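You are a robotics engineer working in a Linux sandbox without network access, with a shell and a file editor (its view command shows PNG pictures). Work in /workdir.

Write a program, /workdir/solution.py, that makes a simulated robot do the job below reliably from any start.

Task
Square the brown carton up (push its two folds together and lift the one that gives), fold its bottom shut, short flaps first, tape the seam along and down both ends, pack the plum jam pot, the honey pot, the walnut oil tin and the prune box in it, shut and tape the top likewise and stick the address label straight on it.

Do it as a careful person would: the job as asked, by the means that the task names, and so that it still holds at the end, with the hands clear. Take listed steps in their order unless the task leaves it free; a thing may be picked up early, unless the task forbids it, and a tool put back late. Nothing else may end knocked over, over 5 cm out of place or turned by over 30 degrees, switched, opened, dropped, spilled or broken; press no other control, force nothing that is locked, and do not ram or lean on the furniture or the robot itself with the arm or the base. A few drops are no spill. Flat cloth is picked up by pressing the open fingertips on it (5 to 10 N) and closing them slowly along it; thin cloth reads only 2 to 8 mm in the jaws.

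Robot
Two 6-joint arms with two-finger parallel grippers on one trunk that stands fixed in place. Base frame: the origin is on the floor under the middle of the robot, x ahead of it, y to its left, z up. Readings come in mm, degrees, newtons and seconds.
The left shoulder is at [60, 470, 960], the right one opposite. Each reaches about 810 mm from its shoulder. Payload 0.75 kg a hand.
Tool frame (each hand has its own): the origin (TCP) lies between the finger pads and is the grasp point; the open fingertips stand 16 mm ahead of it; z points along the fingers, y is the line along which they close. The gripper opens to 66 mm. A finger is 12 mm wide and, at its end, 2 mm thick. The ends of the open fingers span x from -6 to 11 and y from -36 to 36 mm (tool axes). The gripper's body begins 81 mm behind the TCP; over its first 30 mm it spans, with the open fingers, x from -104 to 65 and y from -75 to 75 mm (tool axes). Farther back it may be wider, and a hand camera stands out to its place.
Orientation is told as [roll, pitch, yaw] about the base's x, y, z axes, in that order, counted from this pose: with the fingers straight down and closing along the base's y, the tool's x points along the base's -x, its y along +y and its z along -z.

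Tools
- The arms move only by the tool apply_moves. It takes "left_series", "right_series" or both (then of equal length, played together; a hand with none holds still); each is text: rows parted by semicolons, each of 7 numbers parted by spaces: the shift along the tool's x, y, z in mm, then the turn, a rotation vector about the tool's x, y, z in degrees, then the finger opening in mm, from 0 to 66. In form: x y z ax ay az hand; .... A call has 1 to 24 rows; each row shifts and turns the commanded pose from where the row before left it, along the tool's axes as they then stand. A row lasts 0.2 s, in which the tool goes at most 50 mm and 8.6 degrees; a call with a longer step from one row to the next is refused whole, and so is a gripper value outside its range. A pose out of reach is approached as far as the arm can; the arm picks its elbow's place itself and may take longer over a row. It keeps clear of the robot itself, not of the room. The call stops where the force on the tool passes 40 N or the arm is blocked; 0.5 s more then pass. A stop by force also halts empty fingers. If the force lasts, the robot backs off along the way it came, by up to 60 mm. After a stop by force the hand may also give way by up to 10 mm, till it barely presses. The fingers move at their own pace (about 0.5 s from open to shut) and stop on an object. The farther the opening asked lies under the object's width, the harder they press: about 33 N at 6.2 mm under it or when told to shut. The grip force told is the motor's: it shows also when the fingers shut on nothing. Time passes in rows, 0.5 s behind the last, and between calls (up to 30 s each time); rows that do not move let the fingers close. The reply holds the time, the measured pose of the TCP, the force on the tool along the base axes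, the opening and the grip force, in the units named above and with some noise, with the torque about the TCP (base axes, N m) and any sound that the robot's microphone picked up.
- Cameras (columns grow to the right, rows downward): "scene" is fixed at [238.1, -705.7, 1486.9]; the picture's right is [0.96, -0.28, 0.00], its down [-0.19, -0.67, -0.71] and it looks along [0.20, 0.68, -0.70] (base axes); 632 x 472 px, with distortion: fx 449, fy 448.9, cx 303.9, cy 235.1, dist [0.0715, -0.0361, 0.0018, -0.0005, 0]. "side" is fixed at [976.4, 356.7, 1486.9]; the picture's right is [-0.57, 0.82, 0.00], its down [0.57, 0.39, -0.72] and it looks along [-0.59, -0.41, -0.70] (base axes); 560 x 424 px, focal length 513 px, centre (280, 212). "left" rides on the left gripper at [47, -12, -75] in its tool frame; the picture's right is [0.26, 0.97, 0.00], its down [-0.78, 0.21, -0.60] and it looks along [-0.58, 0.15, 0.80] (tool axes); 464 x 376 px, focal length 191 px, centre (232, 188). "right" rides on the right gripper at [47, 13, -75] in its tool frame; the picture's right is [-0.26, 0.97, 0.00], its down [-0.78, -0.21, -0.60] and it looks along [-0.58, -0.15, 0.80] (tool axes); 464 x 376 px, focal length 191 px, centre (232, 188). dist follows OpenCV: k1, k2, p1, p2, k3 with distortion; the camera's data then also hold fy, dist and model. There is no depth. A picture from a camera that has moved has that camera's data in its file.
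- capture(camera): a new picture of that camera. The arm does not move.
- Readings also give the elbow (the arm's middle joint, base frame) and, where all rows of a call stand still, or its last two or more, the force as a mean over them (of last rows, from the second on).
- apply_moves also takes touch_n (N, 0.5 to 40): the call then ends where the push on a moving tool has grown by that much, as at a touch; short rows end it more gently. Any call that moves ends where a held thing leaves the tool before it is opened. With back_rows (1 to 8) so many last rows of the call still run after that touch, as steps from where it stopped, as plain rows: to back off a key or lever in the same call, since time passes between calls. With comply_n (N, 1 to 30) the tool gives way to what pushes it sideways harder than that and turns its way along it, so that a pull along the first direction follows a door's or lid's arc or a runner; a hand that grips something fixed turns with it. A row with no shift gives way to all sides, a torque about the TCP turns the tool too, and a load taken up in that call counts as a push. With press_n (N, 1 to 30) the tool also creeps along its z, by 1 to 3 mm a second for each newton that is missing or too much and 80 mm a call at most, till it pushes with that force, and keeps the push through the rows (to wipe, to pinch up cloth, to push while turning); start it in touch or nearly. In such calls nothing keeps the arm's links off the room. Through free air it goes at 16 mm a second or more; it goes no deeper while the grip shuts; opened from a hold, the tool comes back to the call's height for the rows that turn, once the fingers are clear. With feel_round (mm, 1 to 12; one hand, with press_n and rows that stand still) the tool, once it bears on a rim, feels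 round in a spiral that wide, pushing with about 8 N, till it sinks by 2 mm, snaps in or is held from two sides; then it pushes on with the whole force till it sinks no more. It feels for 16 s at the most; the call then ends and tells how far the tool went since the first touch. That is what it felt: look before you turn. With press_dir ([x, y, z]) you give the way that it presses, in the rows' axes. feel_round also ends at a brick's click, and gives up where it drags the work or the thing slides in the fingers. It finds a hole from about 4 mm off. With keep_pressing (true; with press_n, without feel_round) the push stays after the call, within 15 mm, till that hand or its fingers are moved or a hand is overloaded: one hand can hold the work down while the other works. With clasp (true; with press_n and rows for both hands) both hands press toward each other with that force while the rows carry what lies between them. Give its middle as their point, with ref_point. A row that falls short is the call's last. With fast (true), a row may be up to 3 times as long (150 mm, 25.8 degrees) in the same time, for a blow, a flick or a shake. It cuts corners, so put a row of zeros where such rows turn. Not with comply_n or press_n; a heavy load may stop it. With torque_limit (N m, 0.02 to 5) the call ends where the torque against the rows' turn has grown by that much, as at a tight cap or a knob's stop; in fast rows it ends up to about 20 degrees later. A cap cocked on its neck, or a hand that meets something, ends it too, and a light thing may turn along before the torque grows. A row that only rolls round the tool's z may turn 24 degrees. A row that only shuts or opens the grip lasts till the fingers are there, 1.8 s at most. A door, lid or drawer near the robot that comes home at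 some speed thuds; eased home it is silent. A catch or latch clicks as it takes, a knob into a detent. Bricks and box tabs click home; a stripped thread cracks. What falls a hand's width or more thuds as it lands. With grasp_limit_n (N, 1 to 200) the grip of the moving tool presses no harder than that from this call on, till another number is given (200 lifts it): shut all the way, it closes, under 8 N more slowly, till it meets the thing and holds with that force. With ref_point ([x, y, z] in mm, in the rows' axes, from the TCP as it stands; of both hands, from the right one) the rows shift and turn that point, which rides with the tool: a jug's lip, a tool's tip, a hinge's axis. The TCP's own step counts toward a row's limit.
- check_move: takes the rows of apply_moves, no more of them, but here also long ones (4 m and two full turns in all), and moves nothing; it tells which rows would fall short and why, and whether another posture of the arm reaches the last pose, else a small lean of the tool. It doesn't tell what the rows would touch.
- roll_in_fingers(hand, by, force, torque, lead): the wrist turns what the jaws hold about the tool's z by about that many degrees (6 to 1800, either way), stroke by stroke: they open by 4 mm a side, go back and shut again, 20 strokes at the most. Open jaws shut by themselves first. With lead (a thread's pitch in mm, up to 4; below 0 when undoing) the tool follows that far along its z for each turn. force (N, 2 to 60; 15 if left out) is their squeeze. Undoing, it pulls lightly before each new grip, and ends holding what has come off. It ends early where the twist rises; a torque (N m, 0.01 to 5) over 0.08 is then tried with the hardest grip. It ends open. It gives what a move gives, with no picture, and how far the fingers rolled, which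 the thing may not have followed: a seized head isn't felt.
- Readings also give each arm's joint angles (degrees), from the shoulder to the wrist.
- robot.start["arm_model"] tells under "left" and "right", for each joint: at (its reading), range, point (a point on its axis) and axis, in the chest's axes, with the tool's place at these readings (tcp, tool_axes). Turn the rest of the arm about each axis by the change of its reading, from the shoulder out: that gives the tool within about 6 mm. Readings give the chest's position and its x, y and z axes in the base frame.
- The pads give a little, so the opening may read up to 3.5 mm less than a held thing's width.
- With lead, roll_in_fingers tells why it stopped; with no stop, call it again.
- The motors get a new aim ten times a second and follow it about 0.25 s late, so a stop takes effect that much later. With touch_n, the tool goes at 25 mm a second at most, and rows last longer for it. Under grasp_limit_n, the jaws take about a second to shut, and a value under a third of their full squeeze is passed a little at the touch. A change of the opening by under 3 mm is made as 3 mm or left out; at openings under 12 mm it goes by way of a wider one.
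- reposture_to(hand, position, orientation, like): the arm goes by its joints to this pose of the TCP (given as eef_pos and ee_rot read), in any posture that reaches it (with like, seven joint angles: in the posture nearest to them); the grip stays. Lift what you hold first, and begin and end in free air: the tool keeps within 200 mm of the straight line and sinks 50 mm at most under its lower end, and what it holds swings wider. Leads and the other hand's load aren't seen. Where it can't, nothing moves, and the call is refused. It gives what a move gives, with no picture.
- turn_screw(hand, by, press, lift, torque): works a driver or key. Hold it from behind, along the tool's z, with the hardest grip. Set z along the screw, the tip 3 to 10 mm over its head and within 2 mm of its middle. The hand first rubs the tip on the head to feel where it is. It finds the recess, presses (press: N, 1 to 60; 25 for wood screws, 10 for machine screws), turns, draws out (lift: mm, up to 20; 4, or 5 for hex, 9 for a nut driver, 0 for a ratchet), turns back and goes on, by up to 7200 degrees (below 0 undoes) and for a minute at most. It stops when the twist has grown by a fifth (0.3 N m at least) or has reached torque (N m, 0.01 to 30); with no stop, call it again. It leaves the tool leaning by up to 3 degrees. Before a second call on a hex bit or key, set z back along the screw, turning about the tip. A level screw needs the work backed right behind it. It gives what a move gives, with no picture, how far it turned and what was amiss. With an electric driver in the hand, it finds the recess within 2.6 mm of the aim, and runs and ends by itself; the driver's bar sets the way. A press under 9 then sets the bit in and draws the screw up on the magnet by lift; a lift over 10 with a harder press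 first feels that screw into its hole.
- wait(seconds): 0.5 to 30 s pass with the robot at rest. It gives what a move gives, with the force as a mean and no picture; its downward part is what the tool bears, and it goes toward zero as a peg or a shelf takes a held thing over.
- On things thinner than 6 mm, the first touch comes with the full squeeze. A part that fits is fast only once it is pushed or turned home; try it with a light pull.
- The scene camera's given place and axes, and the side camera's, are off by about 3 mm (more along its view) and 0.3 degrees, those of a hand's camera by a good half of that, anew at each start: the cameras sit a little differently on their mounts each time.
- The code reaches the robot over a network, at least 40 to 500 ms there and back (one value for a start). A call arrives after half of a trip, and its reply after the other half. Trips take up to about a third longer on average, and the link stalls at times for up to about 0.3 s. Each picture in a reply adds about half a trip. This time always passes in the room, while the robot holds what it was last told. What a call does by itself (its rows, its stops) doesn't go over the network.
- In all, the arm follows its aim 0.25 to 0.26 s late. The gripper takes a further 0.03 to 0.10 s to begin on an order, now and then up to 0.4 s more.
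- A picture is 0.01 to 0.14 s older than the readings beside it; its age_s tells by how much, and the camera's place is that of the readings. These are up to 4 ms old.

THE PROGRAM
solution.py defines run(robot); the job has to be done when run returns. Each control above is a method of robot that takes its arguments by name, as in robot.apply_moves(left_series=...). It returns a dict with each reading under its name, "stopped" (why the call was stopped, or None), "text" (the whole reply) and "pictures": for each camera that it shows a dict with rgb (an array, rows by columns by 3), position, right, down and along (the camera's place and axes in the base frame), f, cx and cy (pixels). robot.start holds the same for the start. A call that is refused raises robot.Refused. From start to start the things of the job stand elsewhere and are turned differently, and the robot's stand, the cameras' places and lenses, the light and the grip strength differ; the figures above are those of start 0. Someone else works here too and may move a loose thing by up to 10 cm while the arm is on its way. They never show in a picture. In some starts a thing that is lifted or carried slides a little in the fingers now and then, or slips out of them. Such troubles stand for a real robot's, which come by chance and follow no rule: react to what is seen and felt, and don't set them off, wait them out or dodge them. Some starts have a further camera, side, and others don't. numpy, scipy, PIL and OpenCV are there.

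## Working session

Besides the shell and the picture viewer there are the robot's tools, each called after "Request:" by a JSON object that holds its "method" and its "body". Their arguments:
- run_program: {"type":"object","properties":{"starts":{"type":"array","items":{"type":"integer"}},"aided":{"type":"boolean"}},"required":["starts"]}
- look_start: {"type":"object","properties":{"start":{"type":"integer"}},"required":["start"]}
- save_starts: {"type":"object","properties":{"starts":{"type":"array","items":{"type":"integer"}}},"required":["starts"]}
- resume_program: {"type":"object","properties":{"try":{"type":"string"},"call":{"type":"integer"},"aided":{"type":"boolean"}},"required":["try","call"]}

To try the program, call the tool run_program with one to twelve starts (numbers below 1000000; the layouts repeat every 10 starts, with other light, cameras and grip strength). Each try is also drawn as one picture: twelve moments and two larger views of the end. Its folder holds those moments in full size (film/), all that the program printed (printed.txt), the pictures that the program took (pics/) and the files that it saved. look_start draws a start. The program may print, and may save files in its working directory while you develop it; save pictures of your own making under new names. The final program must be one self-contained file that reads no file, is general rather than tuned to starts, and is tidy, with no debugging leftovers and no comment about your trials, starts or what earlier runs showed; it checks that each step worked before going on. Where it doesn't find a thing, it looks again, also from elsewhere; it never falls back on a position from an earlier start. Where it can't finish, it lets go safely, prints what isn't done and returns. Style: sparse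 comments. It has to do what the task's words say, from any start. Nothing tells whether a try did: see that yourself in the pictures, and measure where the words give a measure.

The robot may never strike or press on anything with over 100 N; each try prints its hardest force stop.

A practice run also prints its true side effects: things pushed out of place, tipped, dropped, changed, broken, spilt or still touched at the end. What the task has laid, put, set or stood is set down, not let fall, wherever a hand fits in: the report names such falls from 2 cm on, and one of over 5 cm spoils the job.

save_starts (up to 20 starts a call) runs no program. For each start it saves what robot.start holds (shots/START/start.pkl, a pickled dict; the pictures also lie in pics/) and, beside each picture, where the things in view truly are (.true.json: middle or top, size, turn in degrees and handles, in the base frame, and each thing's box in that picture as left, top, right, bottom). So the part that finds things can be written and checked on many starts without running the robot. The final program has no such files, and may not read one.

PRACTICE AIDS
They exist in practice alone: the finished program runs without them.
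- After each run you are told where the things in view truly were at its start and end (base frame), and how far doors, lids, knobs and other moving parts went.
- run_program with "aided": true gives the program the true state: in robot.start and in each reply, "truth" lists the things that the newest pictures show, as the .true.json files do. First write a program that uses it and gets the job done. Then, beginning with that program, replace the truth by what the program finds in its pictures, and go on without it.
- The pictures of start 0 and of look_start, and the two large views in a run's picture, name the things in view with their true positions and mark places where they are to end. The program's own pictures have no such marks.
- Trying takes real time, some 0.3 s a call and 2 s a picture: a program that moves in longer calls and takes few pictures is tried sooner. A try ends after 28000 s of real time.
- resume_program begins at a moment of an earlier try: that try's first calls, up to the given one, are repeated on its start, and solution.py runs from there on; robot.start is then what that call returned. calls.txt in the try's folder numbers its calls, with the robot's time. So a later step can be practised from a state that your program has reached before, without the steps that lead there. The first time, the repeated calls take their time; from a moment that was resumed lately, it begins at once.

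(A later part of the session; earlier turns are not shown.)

```bash
cd /workdir; cat src/c_camera.py src/d_carton.py src/e_travel.py
```

```text
class View:
    """A picture with its lens and place. The place of a hand's picture follows the arm's calibration."""

    def __init__(self, picture, arm=None):
        self.rgb, self.arm = np.ascontiguousarray(picture['rgb'][:, :, :3], np.uint8), arm
        self.lens = np.array([[picture['f'], 0, picture['cx']], [0, picture.get('fy', picture['f']), picture['cy']], [0, 0, 1]])
        self.dist = np.array(picture.get('dist', np.zeros(5)), float)
        self.told = Pose(picture['position'], axes(picture['along'], x=picture['right']))
        if arm:
            self.q, self.on_tool = arm.q.copy(), arm.reading.inv @ self.told
        self.locate()

    def locate(self):
        self.pose = self.arm.pose_at(self.q) @ self.arm.mount @ self.on_tool if self.arm else self.told

    def project(self, points):
        """Pixels of points; those behind the camera or far off its axis land outside the picture."""
        local = self.pose.inv @ points
        depth = local[..., 2]
        seen = depth > (0.3 if self.arm else 0.6) * norm(local)
        x, y = (local[..., k] / np.where(seen, depth, 1) for k in (0, 1))
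        if self.dist.any():
            k1, k2, p1, p2, k3 = self.dist
            r2 = x * x + y * y
            gain = 1 + r2 * (k1 + r2 * (k2 + r2 * k3))
            x, y = x * gain + 2 * p1 * x * y + p2 * (r2 + 2 * x * x), y * gain + p1 * (r2 + 2 * y * y) + 2 * p2 * x * y
        pixels = np.stack([x, y], -1) * self.lens.diagonal()[:2] + self.lens[:2, 2]
        return np.where(seen[..., None], pixels, -1000.0)

    def sample(self, image, points):
        """Values of a picture-sized image at a two-dimensional grid of points; zero outside."""
        pixels = self.project(points).astype(np.float32)
        return cv2.remap(image, pixels[..., 0], pixels[..., 1], cv2.INTER_LINEAR)


def finger_mask(views):
    """The pixels of a hand's camera that its own open fingers leave free."""
    dark = np.percentile([view.rgb.max(2) for view in views], 80, axis=0)
    dark = dark < 0.5 * np.percentile(dark, 80)
    return 1 - cv2.dilate(dark.astype(np.uint8), np.ones((7, 7)))


def features(view, free):
    """SIFT features of the picture as if it looked straight down: rays (camera axes), descriptors, angles."""
    focal, half = 240, 400
    down = lambda u, v: np.stack([(half - v) / focal, (half - u) / focal, -np.ones_like(u, float)], -1)
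    points = view.pose.p + down(*np.meshgrid(np.arange(2 * half), np.arange(2 * half)))
    grey = (255 * (cv2.cvtColor(view.rgb, cv2.COLOR_RGB2GRAY) / 255) ** 0.7).astype(np.uint8)
    mask = cv2.erode(view.sample(free, points), np.ones((7, 7)))
    keys, words = cv2.SIFT_create(1500, contrastThreshold=0.012).detectAndCompute(view.sample(grey, points), mask)
    if len(keys) < 2:
        return np.zeros((2, 3)) + Z, np.zeros((2, 128), np.float32), np.zeros(2)
    rays = unit(down(*(np.array([key.pt for key in keys]).T - 0.25)))
    return rays @ view.pose.R, np.sqrt(words / words.sum(1, keepdims=True)), np.array([key.angle for key in keys], np.float32)


def match_views(views, found):
    """Index pairs of views and the rays of the features that they share."""
    matches = []
    for i, j in itertools.combinations(range(len(views)), 2):
        (rays_i, words_i, angles_i), (rays_j, words_j, angles_j) = found[i], found[j]
        baseline = views[j].pose.p - views[i].pose.p
        if norm(baseline) < 30:
            continue
        likeness = words_i @ words_j.T
        likeness[np.abs(np.abs(angles_i[:, None] - angles_j) - 180) < 155] = 0
        rows, best = np.arange(len(rays_i)), likeness.argmax(1)
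        top, mutual = likeness[rows, best], likeness.argmax(0)[best] == rows
        likeness[rows, best] = 0
        normals = unit(np.cross(baseline, rays_i @ views[i].pose.R.T))
        off_plane = np.abs((normals * (rays_j[best] @ views[j].pose.R.T)).sum(1))
        good = mutual & (1 - top < 0.56 * (1 - likeness.max(1))) & (off_plane < 0.25)
        if good.sum() >= 6:
            matches.append(np.c_[np.tile([i, j], (good.sum(), 1)), rays_i[good], rays_j[best[good]]])
    if not matches:
        raise Failure('the hand cameras show nothing to calibrate the arms on')
    matches = np.vstack(matches)
    return matches[:, 0].astype(int), matches[:, 1].astype(int), matches[:, 2:5], matches[:, 5:]


class Calibration:
    """Joint offsets, arm bases and camera mounts from features that the hands' pictures share."""
    SPREAD = np.tile([1, 0.6, 0.6, 4, 4, 5, 4, 4, 4, 0.3, 0.3, 0.3, 1.5, 1.5, 1.5, 0.2, 0.2, 0.2], 2)

    def __init__(self, arms, views):
        self.arms, self.views = arms, views
        for arm in arms:
            arm.free = finger_mask([view for view in views if view.arm is arm])
        self.i, self.j, self.rays_i, self.rays_j = match_views(views, [features(view, view.arm.free) for view in views])

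    def apply(self, values):
        for arm, own in zip(self.arms, values.reshape(2, 18)):
            arm.offsets, arm.mount = own[:6], Pose.small(own[12:])
            arm.base = Pose(arm.shoulder) @ Pose.small(own[6:12]) @ Pose(-arm.shoulder)
        for view in self.views:
            view.locate()
        return np.array([view.pose.p for view in self.views]), np.array([view.pose.R for view in self.views])

    def rays(self, values):
        places, turns = self.apply(values)
        a, b = np.einsum('nij,nj->ni', turns[self.i], self.rays_i), np.einsum('nij,nj->ni', turns[self.j], self.rays_j)
        return places[self.i], places[self.j] - places[self.i], a, b

    def errors(self, values):
        _, baseline, a, b = self.rays(values)
        return (baseline * np.cross(a, b)).sum(1) / np.hypot(norm(np.cross(baseline, a)), norm(np.cross(baseline, b)))

    def solve(self):
        values = np.zeros(36)
        for scale in (0.08, 0.05, 0.03, 0.02, 0.012, 0.008, 0.005, 0.003, 0.002, 0.002, 0.002, 0.002):
            errors = self.errors(values)
            slopes = np.column_stack([(self.errors(values + 0.01 * step) - errors) / 0.01 for step in np.eye(36)])
            weights = 1 / (1 + (errors / scale) ** 2) ** 2 / max(2 * scale, 0.004) ** 2
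            normal = (slopes.T * weights) @ slopes + np.diag(self.SPREAD ** -2.0)
            values = values - np.linalg.solve(normal, (slopes.T * weights) @ errors + values / self.SPREAD ** 2)
        self.values, self.good = values, np.abs(self.errors(values)) < 0.003
        self.covariance = np.linalg.inv(normal)
        return self.good.mean()

    def points(self):
        place, baseline, a, b = self.rays(self.values)
        normal = np.cross(a, b)
        depth = (np.cross(baseline, b) * normal).sum(1) / (normal * normal).sum(1)
        return (place + a * depth[:, None])[self.good & (depth > 0) & (norm(normal) > 0.15)]
TABLE = 740.0
LENGTH, WIDTH, HEIGHT, FLAP, CARD = 220.0, 150.0, 101.0, 76.0, 3.5
LONG, SHORT = ('front', 'back'), ('left', 'right')
TOP, BOTTOM = 1, -1


class Carton:
    """The carton: z points to its top, x along the seam to its left wall, y to its back wall."""

    def __init__(self, pose, shear=90.0, folds=None):
        self.pose, self.shear = pose, shear
        self.folds = {(side, end): 0.0 for side in LONG + SHORT for end in (TOP, BOTTOM)} | (folds or {})

    def but(self, pose=None, shear=None, folds=None):
        return Carton(pose or self.pose, shear or self.shear, self.folds | (folds or {}))

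    def wall(self, side):
        """Frame in the middle of a wall: y points inward."""
        slant = WIDTH / 2 * heading(180 - self.shear)
        middle, turn = {'front': (-slant, 0), 'back': (slant, 180), 'left': (LENGTH / 2 * X, 180 - self.shear),
                        'right': (-LENGTH / 2 * X, -self.shear)}[side]
        return self.pose @ Pose(middle, rot_z(turn)) @ Pose(-CARD / 2 * Y)

    def hinge(self, side, end):
        """Frame in the middle of a crease: y points inward, z along the unfolded flap."""
        return self.wall(side) @ Pose(end * (HEIGHT / 2 - CARD * (side in SHORT)) * Z, rot_y(90 - 90 * end))

    def flap(self, side, end, fold=None):
        return self.hinge(side, end) @ Pose(R=rot_x(-(self.folds[side, end] if fold is None else fold)))

    def panels(self):
        """Frame, half width and the span along z of every wall and flap."""
        for side in LONG + SHORT:
            half = (LENGTH if side in LONG else WIDTH) / 2
            yield self.wall(side), half, -HEIGHT / 2, HEIGHT / 2
            for end in (TOP, BOTTOM):
                yield self.flap(side, end), half - 3, 0, FLAP

    def points(self, step=300):
        return np.vstack([frame @ block((-half, half), (0, 0), (low, high), step=step) for frame, half, low, high in self.panels()])

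    def boxes(self):
        return [(frame @ Pose((low + high) / 2 * Z), vec(half, CARD / 2, (high - low) / 2)) for frame, half, low, high in self.panels()]

    def resting(self, gap=0.0):
        """The same carton with its lowest point that far over the table."""
        return self.but(self.pose + (TABLE + gap - self.points()[:, 2].min()) * Z)

    def grasp(self, side, end, along, radius, roll=1, lean=0.0):
        """Tool pose that takes a flap from its free edge."""
        return self.flap(side, end) @ Pose.placing(TIP, vec(along, 0, radius), rot_y(lean) @ axes(-Z, x=roll * X))


GUN = np.vstack([block((-12, 170), (0, 30), (-29, 29), step=25), block((174, 294), (23, 43), (-20, 20), step=25)]
                + [vec(103, 60, side) + 50 * heading(angle) for angle in range(0, 360, 30) for side in (-25, 25)])
GOODS = {'plum jam pot': vec(52, 52, 62), 'honey pot': vec(52, 52, 62),
         'walnut oil tin': vec(70, 40, 60), 'prune box': vec(85, 45, 40)}
LABEL = vec(114, 76, 0)
FURNITURE = [(Pose((800, 0, TABLE - 30)), vec(510, 1000, 30)),  # the table
             (Pose((-100, 0, 813)), vec(280, 700, 30)),  # the robot's platform
             (Pose((640, -170, TABLE), rot_y(20)) @ Pose((100, 0, 200)), vec(100, 240, 220))]  # the back of the bench


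def distance(points, boxes):
    """How far each point is from the nearest box."""
    return np.min([norm(np.maximum(np.abs(frame.inv @ points) - half, 0)) for frame, half in boxes], axis=0)


class Traveller(Body):
    """Finds free ways for the arms among the known things."""

    def __init__(self, robot):
        super().__init__(robot)
        self.things = {}

    def clearance(self, arm, joints):
        """Distance from the arm, at each of these postures, to the things and to the other arm."""
        other = self.right if arm is self.left else self.left
        centres, radii = other.shell(other.aim_q, other.grip)
        shells = [arm.shell(q, arm.grip) for q in joints]
        points, own = np.array([shell[0] for shell in shells]), shells[0][1]
        gaps = np.array([(cdist(each, centres) - radii).min(1) for each in points])
        return (np.minimum(gaps, distance(points, FURNITURE + self.boxes)) - own).min(1)

    @property
    def boxes(self):
        return sum(self.things.values(), [])

    def roomy(self, arm, poses, enough, lift=0):
        """Those of the poses within easy reach that leave the hand enough room, or else the most."""
        poses = [pose for pose in poses if any(q[2] > 46 and arm.margin(q) > 4 for q in arm.solutions(pose))]
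        require(poses, f'the {arm.name} hand cannot reach so far')
        points = np.vstack([hand_points(arm.grip), arm.load])
        rooms = [min(enough, distance(pose @ points + np.linspace(0 * Z, lift * Z, 5)[:, None], self.boxes).min()) for pose in poses]
        return [pose for pose, room in zip(poses, rooms) if room > max(rooms) - 1.5]

    def find_way(self, arm, goal, room):
        """Corners of a short way by the joints that keeps this much room, or less only near its ends."""
        ends, random = np.array([arm.aim_q, goal]), np.random.default_rng(0)
        tight = self.clearance(arm, ends)

        def free(joints):
            wanted = np.minimum(room, (tight + cdist(joints[:, :3], ends[:, :3])).min(1) - 2)
            return self.clearance(arm, joints) >= wanted

        def passable(a, b):
            joints = np.linspace(a, b, int(np.abs((b - a) / (1.5, 1.5, 2, 5, 5, 10)).max()) + 2)
            return all(free(joints[k::4]).all() for k in (2, 0, 1, 3) if k < len(joints))

        if passable(*ends):
            return [goal]
        retreats = [arm.joints_for(arm.pose_at(q).ahead(-back) + up * Z, q)
                    for q in ends for back, up in ((50, 0), (0, 60), (50, 100), (120, 0), (0, 180))]
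        strewn = ends[0] + random.random((150, 1)) * (goal - ends[0]) + vec(0, -20, 0, 0, 0, 0) + random.normal(size=(150, 6)) * 22
        strewn[:, 4] = np.sign(goal[4]) * np.maximum(np.abs(strewn[:, 4]), 12)
        corners = np.array([q for q in [*retreats, *strewn] if q is not None and arm.margin(q) > 3 and q[2] > 52])
        corners = np.vstack([ends, corners[free(corners)]])
        weighted = corners * (1, 1, 0.7, 0.4, 0.4, 0.2)
        costs, checked = cdist(weighted, weighted) ** 1.2 + 25, set()
        for _ in range(250):
            before = dijkstra(costs, indices=1, return_predecessors=True)[1]
            if before[0] < 0:
                break
            way = [0]
            while way[-1] != 1:
                way.append(before[way[-1]])
            for leg in zip(way, way[1:]):
                if leg not in checked and not passable(*corners[list(leg)]):
                    costs[leg] = costs[leg[::-1]] = 0
                    break
                checked.add(leg)
            else:
                return list(corners[way[1:]])
        return None

    def travel(self, arm, *routes, wrist=0):
        """Goes to the start of whichever route of poses suits the arm best, and returns that route."""
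        options = []
        for route in routes:
            poses = dense(route if isinstance(route, list) else [route])
            for q in arm.solutions(poses[0]):
                path = arm.track(poses, q)
                if path and wrist * q[4] >= 0:
                    ease = min(20, min(map(arm.margin, path))) + min(20, min(abs(each[4]) for each in path))
                    options.append((ease - norm(q - arm.aim_q) / 60 - 3 * (q[4] * arm.aim_q[4] < 0), q, route))
        for room, (_, q, route) in itertools.product((40, 22), sorted(options, key=lambda option: -option[0])):
            way = self.find_way(arm, q, room)
            if way:
                if not all(self.swing(arm, corner) for corner in way):
                    raise Failure(f'the {arm.name} arm was stopped on its way')
                return route
        raise Failure(f'the {arm.name} arm finds no way to {np.round(poses[0].p)}')

    def approach(self, arm, grip, *routes):
        """Travels with the fingers set to this opening."""
        if grip < arm.grip:
            self.set_grip(arm, grip)
        arm.grip = grip
        return self.travel(arm, *routes)
```

```bash
cd /workdir; cat src/g_square.py src/h_shut.py
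```

```text
BACK, FRONT = ('back', BOTTOM), ('front', BOTTOM)
CREASE = Pose(-HEIGHT / 2 * Z, axes(Y, x=Z))
OPENING_PLACE = Pose((420, 25, TABLE + 2))
SQUEEZING_PLACE = Pose((420, -30, TABLE), rot_z(43))
STATIONS = {BOTTOM: Pose((378, 40, TABLE), rot_z(45)), TOP: Pose((397, 28, TABLE), rot_z(52))}


def at_tip(point, R):
    return Pose.placing(TIP, point, R)


def slanted(azimuth, elevation):
    return axes(heading(azimuth, elevation), x=-Z)


class Squaring:
    """Opens the flat carton and leaves it square at the station, bottom up."""

    @property
    def crease(self):
        """Frame of the lying carton's lowest bottom crease: x toward its top, y toward its left fold."""
        return self.carton.wall('front') @ CREASE

    def lying(self, crease, shear, fold):
        carton = self.carton.but(shear=shear, folds={BACK: fold})
        return carton.but(crease @ (carton.wall('front') @ CREASE).inv @ carton.pose)

    def standing(self, place, shear, back, front=0.0, gap=0.0):
        return Carton(place @ Pose(R=rot_x(180)), shear, {BACK: back, FRONT: front}).resting(gap)

    def holds_card(self, arm):
        return 1.2 < arm.width < 5.5

    def take_flap(self, arm, grasp, grip=36):
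        """Grips the flap that `grasp` tells for a carton."""
        for _ in range(3):
            self.approach(arm, grip, [grasp(self.carton).ahead(-60), grasp(self.carton)])
            self.look()
            self.lead({arm: [grasp(self.carton).ahead(-back) for back in (52, 40, 18)]}, speed=12)
            self.settle({arm: grasp(self.carton)}, tolerance=3, tries=2)
            self.set_grip(arm, 0)
            if self.holds_card(arm):
                return
            self.let_go(arm)
        raise Failure(f'the {arm.name} hand cannot grip the flap')

    def let_go(self, *arms):
        self.follow({arm: (arm.aim, 40, 0 * Z) for arm in arms}, rest=2)
        self.follow({arm: arm.aim.ahead(-60) for arm in arms}, speed=12)

    def hold_flat(self):
        """Presses a left fingertip on the carton, after sliding it to where there is room to open it."""
        left = self.left
        spot = lambda crease, up: at_tip(crease @ vec(62, -88, 9 + up), axes(heading(-60, -48), x=heading(210)))
        self.approach(left, 0, [spot(self.crease, 70), spot(self.crease, 0), spot(OPENING_PLACE, 0)])
        self.look()
        start = self.crease
        self.lead({left: [spot(start, 40), spot(start, 12), (spot(start, 2), 0, -3 * Z), (spot(start, 0), 0, -6 * Z)]})
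        goal = Pose(OPENING_PLACE.p, start.R)
        if start.gap(goal)[0] > 15:
            self.lead({left: [spot(each, 0) for each in dense([start, goal], 15)[1:]]}, free=Z, limit=25)
            self.carton = self.lying(goal, self.carton.shear, 0)
        self.press({left: -10 * Z}, rest=1)
        self.look()

    def catch_flap(self, height):
        """Slides the right hand's lower finger under the upper bottom flap, lifts it and grips it."""
        left, right = self.left, self.right
        finger = lambda out, up: self.crease @ Pose.placing(TIP + 34 * Y, vec(-out, -127, up), rot_y(38) @ axes(X, x=-Y))
        under = lambda angle, radius: finger(radius * cosd(angle), 6 + radius * sind(angle))
        self.approach(right, OPEN, [finger(95, 70), finger(88, height), under(36, 42)])
        self.lead({right: [finger(92, 25), finger(90, 10)]}, speed=15)
        self.settle({right: finger(87, height)})
        self.move(right, right.aim + 20 * self.crease.R[:, 0], speed=4, rest=2)
        anchor = Pose((*left.pose.p[:2], left.aim.p[2]), left.aim.R), 0, self.crease.R @ vec(-2.5, 0, -10)
        arc = [under(*each) for each in ((4, 68), (10, 64), (20, 61), (30, 58), (38, 55), (40, 48), (40, 44))]
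        self.lead({left: [anchor] * len(arc), right: arc}, free=Z)
        self.move(right, [(right.aim @ Pose((0, 31 * k, 0)), OPEN * (1 - k)) for k in (0.25, 0.5, 0.75, 1)], speed=4, rest=3)
        return self.holds_card(right)

    def raise_flap(self):
        """Leaves the upper bottom flap standing up, as a handle."""
        left, right = self.left, self.right
        self.hold_flat()
        for height in (2, 0.5, 3.5, 2):
            if self.catch_flap(height):
                break
            self.let_go(right)
            self.look()
        else:
            raise Failure('no finger gets under the flap')
        self.move(left, [(left.aim + 25 * Z, 0, 0 * Z), left.aim + vec(-20, 120, 120)], speed=15)
        self.look(self.carton.but(folds={BACK: -38}))
        along, _, radius = self.carton.flap(*BACK).inv @ (right.pose @ TIP)
        print('along, radius', along, radius)
        bent = lambda fold, push: (self.lying(OPENING_PLACE, 2, fold).grasp(*BACK, along, radius, -1), 0, -push * Z)
        self.lead({right: [bent(*each) for each in ((-45, 0), (-60, 2), (-75, 4), (-90, 5), (-98, 5), (-75, 2), (-55, 0), (-48, 0))]})
        self.let_go(right)
        self.look(self.lying(OPENING_PLACE, 2, -46))

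    def by_back_flap(self, carton):
        return carton.grasp(*BACK, -62, 44, -1, -16)

    def by_front_flap(self, carton):
        return carton.grasp(*FRONT, -75, 44, 1, -18)

    def open_sleeve(self):
        """The left hand pins the side on the table; the right lifts the free fold and pushes it toward the other."""
        left, right = self.left, self.right
        self.take_flap(right, self.by_back_flap)
        self.lead({right: [self.by_back_flap(self.lying(OPENING_PLACE, 2, -50))] * 2})
        self.look(self.lying(OPENING_PLACE, 2, -50))
        crease = self.crease
        pin = lambda out, left_by, up, slope: crease @ at_tip(vec(-out, left_by - 68, up), axes(heading(-8, -slope), x=-Y))
        self.approach(left, 0, [pin(100, 60, 110, 48), pin(85, 10, 45, 45), pin(50, 0, 2, 41)])
        self.lead({left: [pin(85, 10, 45, 45), pin(62, 0, 20, 42), pin(50, 0, 8, 41), pin(50, 0, 8, 41)]}, speed=12)
        self.move(left, (left.aim - 6 * Z, 0, -15 * Z), rest=1)
        opened = lambda shear: self.by_back_flap(self.lying(crease, shear, -50))
        self.lead({right: [opened(shear) for shear in (6, 12, 20, 30, 40, 50, 62, 75, 88, 100, 112, 120, 120)]}, limit=25)
        self.move(right, [opened(shear) for shear in (105, 90, 78, 68)], speed=10, rest=1)
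        self.move(left, (pin(50, 0, 14, 41), 0, 0 * Z))
        self.lead({left: [pin(62, 0, 24, 44), pin(85, 0, 40, 48), pin(102, 5, 50, 50), pin(104, 80, 60, 50)]}, speed=12)
        self.look(self.lying(crease, 66, -50))
        require(45 < self.carton.shear < 110 and self.holds_card(right), 'the carton has not opened')
        self.travel(left, at_tip(vec(340, 260, 1020), slanted(-50, -60)))

    def stand_up(self):
        """Lifts the sleeve by its flap and stands it on its top flaps."""
        right, place = self.right, SQUEEZING_PLACE
        self.look()
        start, way = self.carton, []
        for share in np.linspace(0, 1, 13):
            tip, turn = 74 * share, (place.yaw - start.pose.yaw) * np.clip((share - 0.2) / 0.7, 0, 1)
            pose = Pose(start.pose.p + share * (place.p - start.pose.p), rot_z(turn) @ rot_y(tip) @ start.pose.R)
            way.append(start.but(pose, folds={BACK: -50 + 9 * (cosd(tip) - 1.4 * sind(tip))}).resting(18))
        self.move(right, [self.by_back_flap(carton) for carton in way], speed=15, rest=1)
        for fold in (-42, -32):
            self.settle({right: self.by_back_flap(self.standing(place, start.shear, fold))}, tolerance=3, tries=2)
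        self.look(self.standing(place, start.shear + 4, -32))
        require(self.carton.pose.R[2, 2] < -0.97 and self.holds_card(right), 'the carton does not stand')

    def carry(self, cartons, push=0.0, **options):
        """Moves both hands, on the long bottom flaps, through these states of the carton."""
        effort = lambda carton: push * max(0, carton.shear - 70) / 70 * carton.pose.R @ heading(90 - carton.shear)
        self.lead({self.left: [(self.by_front_flap(carton), 0, -effort(carton)) for carton in cartons],
                   self.right: [(self.by_back_flap(carton), 0, effort(carton)) for carton in cartons]}, speed=10, **options)

    def squeeze(self, peak):
        """Pushes the folds on past square, so that the creases spring back to it."""
        sheared = lambda shear: self.standing(SQUEEZING_PLACE, shear, -30, -22, 3)
        self.carry([sheared(shear) for shear in np.arange(peak, self.carton.shear, -10)[::-1]] + [sheared(peak)], 6)
        self.look(sheared(peak))
        self.carry([sheared(shear) for shear in (125, 110, 98, 90, 90)])

    def square_up(self):
        self.raise_flap()
        self.open_sleeve()
        self.stand_up()
        self.take_flap(self.left, lambda carton: self.by_front_flap(carton.but(folds={FRONT: carton.folds[FRONT] - 12})), 50)
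        self.squeeze(142)
        self.carry([self.standing(SQUEEZING_PLACE, 90, fold, fold, 1) for fold in (-45, -60, -75, -75, -55, -40)])
        self.carry([self.standing(place, 90, -38, -38, 4) for place in dense([SQUEEZING_PLACE, STATIONS[BOTTOM]], 30)[1:]]
                   + [self.standing(STATIONS[BOTTOM], 90, -38, -38)] * 2)
        self.let_go(*self.arms)
        self.look(self.standing(STATIONS[BOTTOM], 88, -38, -38))
class Shutting:
    """Folding the flaps of the carton's upper end. Places are given along the seam, toward the left arm, and up."""

    @property
    def top(self):
        return Pose(self.carton.pose.p + HEIGHT / 2 * Z, rot_z(self.carton.pose.yaw))

    @property
    def end(self):
        return TOP if self.carton.pose.R[2, 2] > 0 else BOTTOM

    @property
    def short_flaps(self):
        return {self.left: 'left', self.right: 'right'}

    @property
    def long_flaps(self):
        return dict(zip(self.arms, LONG[::-self.end]))

    def fold_of(self, side):
        return self.carton.folds[side, self.end]

    def expect(self, fold, *sides):
        self.look(self.carton.but(folds={(side, self.end): fold for side in sides}))

    def beside(self, side, R, inward, up, along=0.0, finger=0.0):
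        """Tool pose with the inner fingertip at this place from the middle of a crease."""
        hinge = self.carton.hinge(side, self.end)
        point = TIP + Y * np.sign(hinge.R[:, 1] @ R[:, 1]) * finger
        return Pose.placing(point, hinge @ vec(along, inward, up), R)

    def folding(self, side, R, angle, radius, along=0.0, grip=OPEN, sense=1, share=1.0):
        """Waypoint at which a fingertip holds a flap at this angle, from outside (sense 1) or from inside."""
        normal = sense * vec(0, cosd(angle), -sind(angle))
        _, inward, up = radius * vec(0, sind(angle), cosd(angle)) - (4 if grip else 7) * normal
        torque = (5.8 if side in SHORT else 9.0) * (12 + 0.33 * abs(angle))
        push = self.carton.hinge(side, self.end).R @ normal * share * torque / radius
        return self.beside(side, R, inward, up, along, grip / 2), grip, push

    def over_flap(self, side, tilt, lean=0.0, roll=1):
        return self.carton.hinge(side, self.end).R @ rot_y(lean) @ rot_x(tilt) @ axes(-Z, x=roll * X)

    def over_short_flaps(self):
        return {self.left: self.over_flap('left', 13, 16), self.right: self.over_flap('right', 14)}

    def spread(self, sides, turns, angle=-75):
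        """Bends two opposite flaps outward, both at once so that the carton stays where it is."""
        near = lambda arm, inward, up: self.beside(sides[arm], turns[arm], inward, up, finger=OPEN / 2)
        bent = lambda arm, k, share=1.0: self.folding(sides[arm], turns[arm], k, 55, sense=-1, share=share)
        for arm in self.arms:
            self.approach(arm, OPEN, [near(arm, 33, 110), near(arm, 30, 55), bent(arm, angle)[0]])
        self.look()
        self.follow({arm: [near(arm, 33, 105), near(arm, 30, 62)] for arm in self.arms}, speed=15)
        self.lead({arm: [near(arm, 25, 55), near(arm, 12, 55)] for arm in self.arms})
        self.lead({arm: [bent(arm, k) for k in np.linspace(0, angle, 7)] for arm in self.arms}, limit=25)
        self.follow({arm: [bent(arm, angle + 25, 0), near(arm, -15, 110)] for arm in self.arms}, speed=12)
        self.expect(angle / 2, *sides.values())

    def spread_flaps(self):
        """Makes room for the hand that packs."""
        long = self.long_flaps
        self.spread(self.short_flaps, self.over_short_flaps())
        self.spread(long, {self.left: self.over_flap(long[self.left], 18, roll=-1),
                           self.right: self.over_flap(long[self.right], 8, -28, -1)})

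    def fold_short_flaps(self, angle=113):
        sides = self.short_flaps
        turns = self.over_short_flaps()
        near = lambda arm, inward, up: self.beside(sides[arm], turns[arm], inward, up, finger=OPEN / 2)
        bent = lambda arm, k, share=1.0: self.folding(sides[arm], turns[arm], k, 52, share=share)
        out = FLAP * sind(min(0, *map(self.fold_of, SHORT))) - 26
        for arm in self.arms:
            self.approach(arm, OPEN, [near(arm, out, 95), near(arm, out, 50), bent(arm, angle)[0]])
        self.look()
        self.lead({arm: [near(arm, out, 85), near(arm, out, 58)] + [near(arm, k, 51) for k in np.arange(out + 8, -15, 19)]
                   for arm in self.arms})
        self.lead({arm: [bent(arm, k) for k in (-3, 15, 35, 60, 85, 100, angle)] for arm in self.arms}, limit=20)
        self.follow({arm: [bent(arm, 90, 0.3), bent(arm, 60, 0), near(arm, 35, 100)] for arm in self.arms}, speed=10)
        self.expect(61, *SHORT)

    def closing(self, arm, angle, share=1.0):
        """Waypoint of a shut hand that folds its long flap."""
        turn, along = (slanted(-70, -32), 40) if arm is self.left else (slanted(55, -30), -20)
        radius = 60 - max(0, angle - 48) / 4
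        return self.folding(self.long_flaps[arm], self.top.R @ turn, angle, radius, along, 0, share=share)

    def come_behind(self, arm):
        """Brings a shut hand to the outside of its long flap. Returns the angles to fold it through."""
        side = self.long_flaps[arm]
        start = min(0, self.fold_of(side))
        touch = self.closing(arm, 0)[0]
        near = lambda out, up: touch + self.carton.hinge(side, self.end).R @ vec(0, FLAP * sind(start) - out, up)
        self.approach(arm, 0, [near(31, 2), near(5, -10), touch, self.closing(arm, 88)[0]])
        self.lead({arm: [near(19, -7), near(5, -10)]})
        return [k for k in (-30, -15, 0, 12, 24, 36, 48) if k > start]

    def holding(self, across, up, grip, push):
        """Waypoint of the right hand over the far end of the seam."""
        return self.top @ at_tip(vec(70, across, up), slanted(40, -36)), grip, -push * Z

    def fold_long_flaps(self):
        """The left hand lies across both short flaps till the first long flap covers them."""
        left, right, sides = self.left, self.right, self.long_flaps
        bar = lambda up, push, along=-58: (self.top @ at_tip(vec(along, 48, up), axes(heading(180, -38), x=-Y)), 0, -push * Z)
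        angles = self.come_behind(right)
        self.approach(left, 0, [bar(95, 0)[0], bar(-9, 0)[0]])
        self.look()
        self.lead({left: [bar(66, 0), bar(46, 0), bar(26, 2), bar(8, 4), bar(-5, 7), bar(-9, 9)]})
        self.lead({right: [self.closing(right, k) for k in angles]}, limit=25)
        self.move(left, [bar(22, 0), bar(95, 0, -40)], speed=12)
        self.lead({right: [self.closing(right, k) for k in (60, 75, 88)] + [self.closing(right, 90, 1.5)]}, limit=25)
        self.expect(90, *SHORT, sides[right])
        anchor = self.top @ at_tip(vec(-20, -30, 4), axes(heading(55, -42), x=heading(145)))  # only the pads grip card
        self.move(right, (anchor, 0, -9 * Z))
        arc = [self.closing(left, k) for k in self.come_behind(left) + [60, 75, 88]] + [self.closing(left, 90, 1.5)]
        self.lead({right: [(anchor, 0, -9 * Z - push * (1, 1, 0)) for _, _, push in arc], left: arc}, limit=25, free=Z)
        self.expect(90, sides[left])
        self.move(right, self.closing(right, 88, 0.6))
        self.lead({right: [self.holding(-28, 13, 0, 3), self.holding(-26, 14, OPEN, 3), self.holding(-10, 14, OPEN, 3),
                           self.holding(0, 13, OPEN, 3), self.holding(0, 7, OPEN, 12)]})
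        self.press({right: -15 * Z}, rest=1)
        self.move(left, [(left.aim + 30 * Z, 0, 0 * Z), left.aim.ahead(-60) + 50 * Z], speed=15)
        self.look()
```

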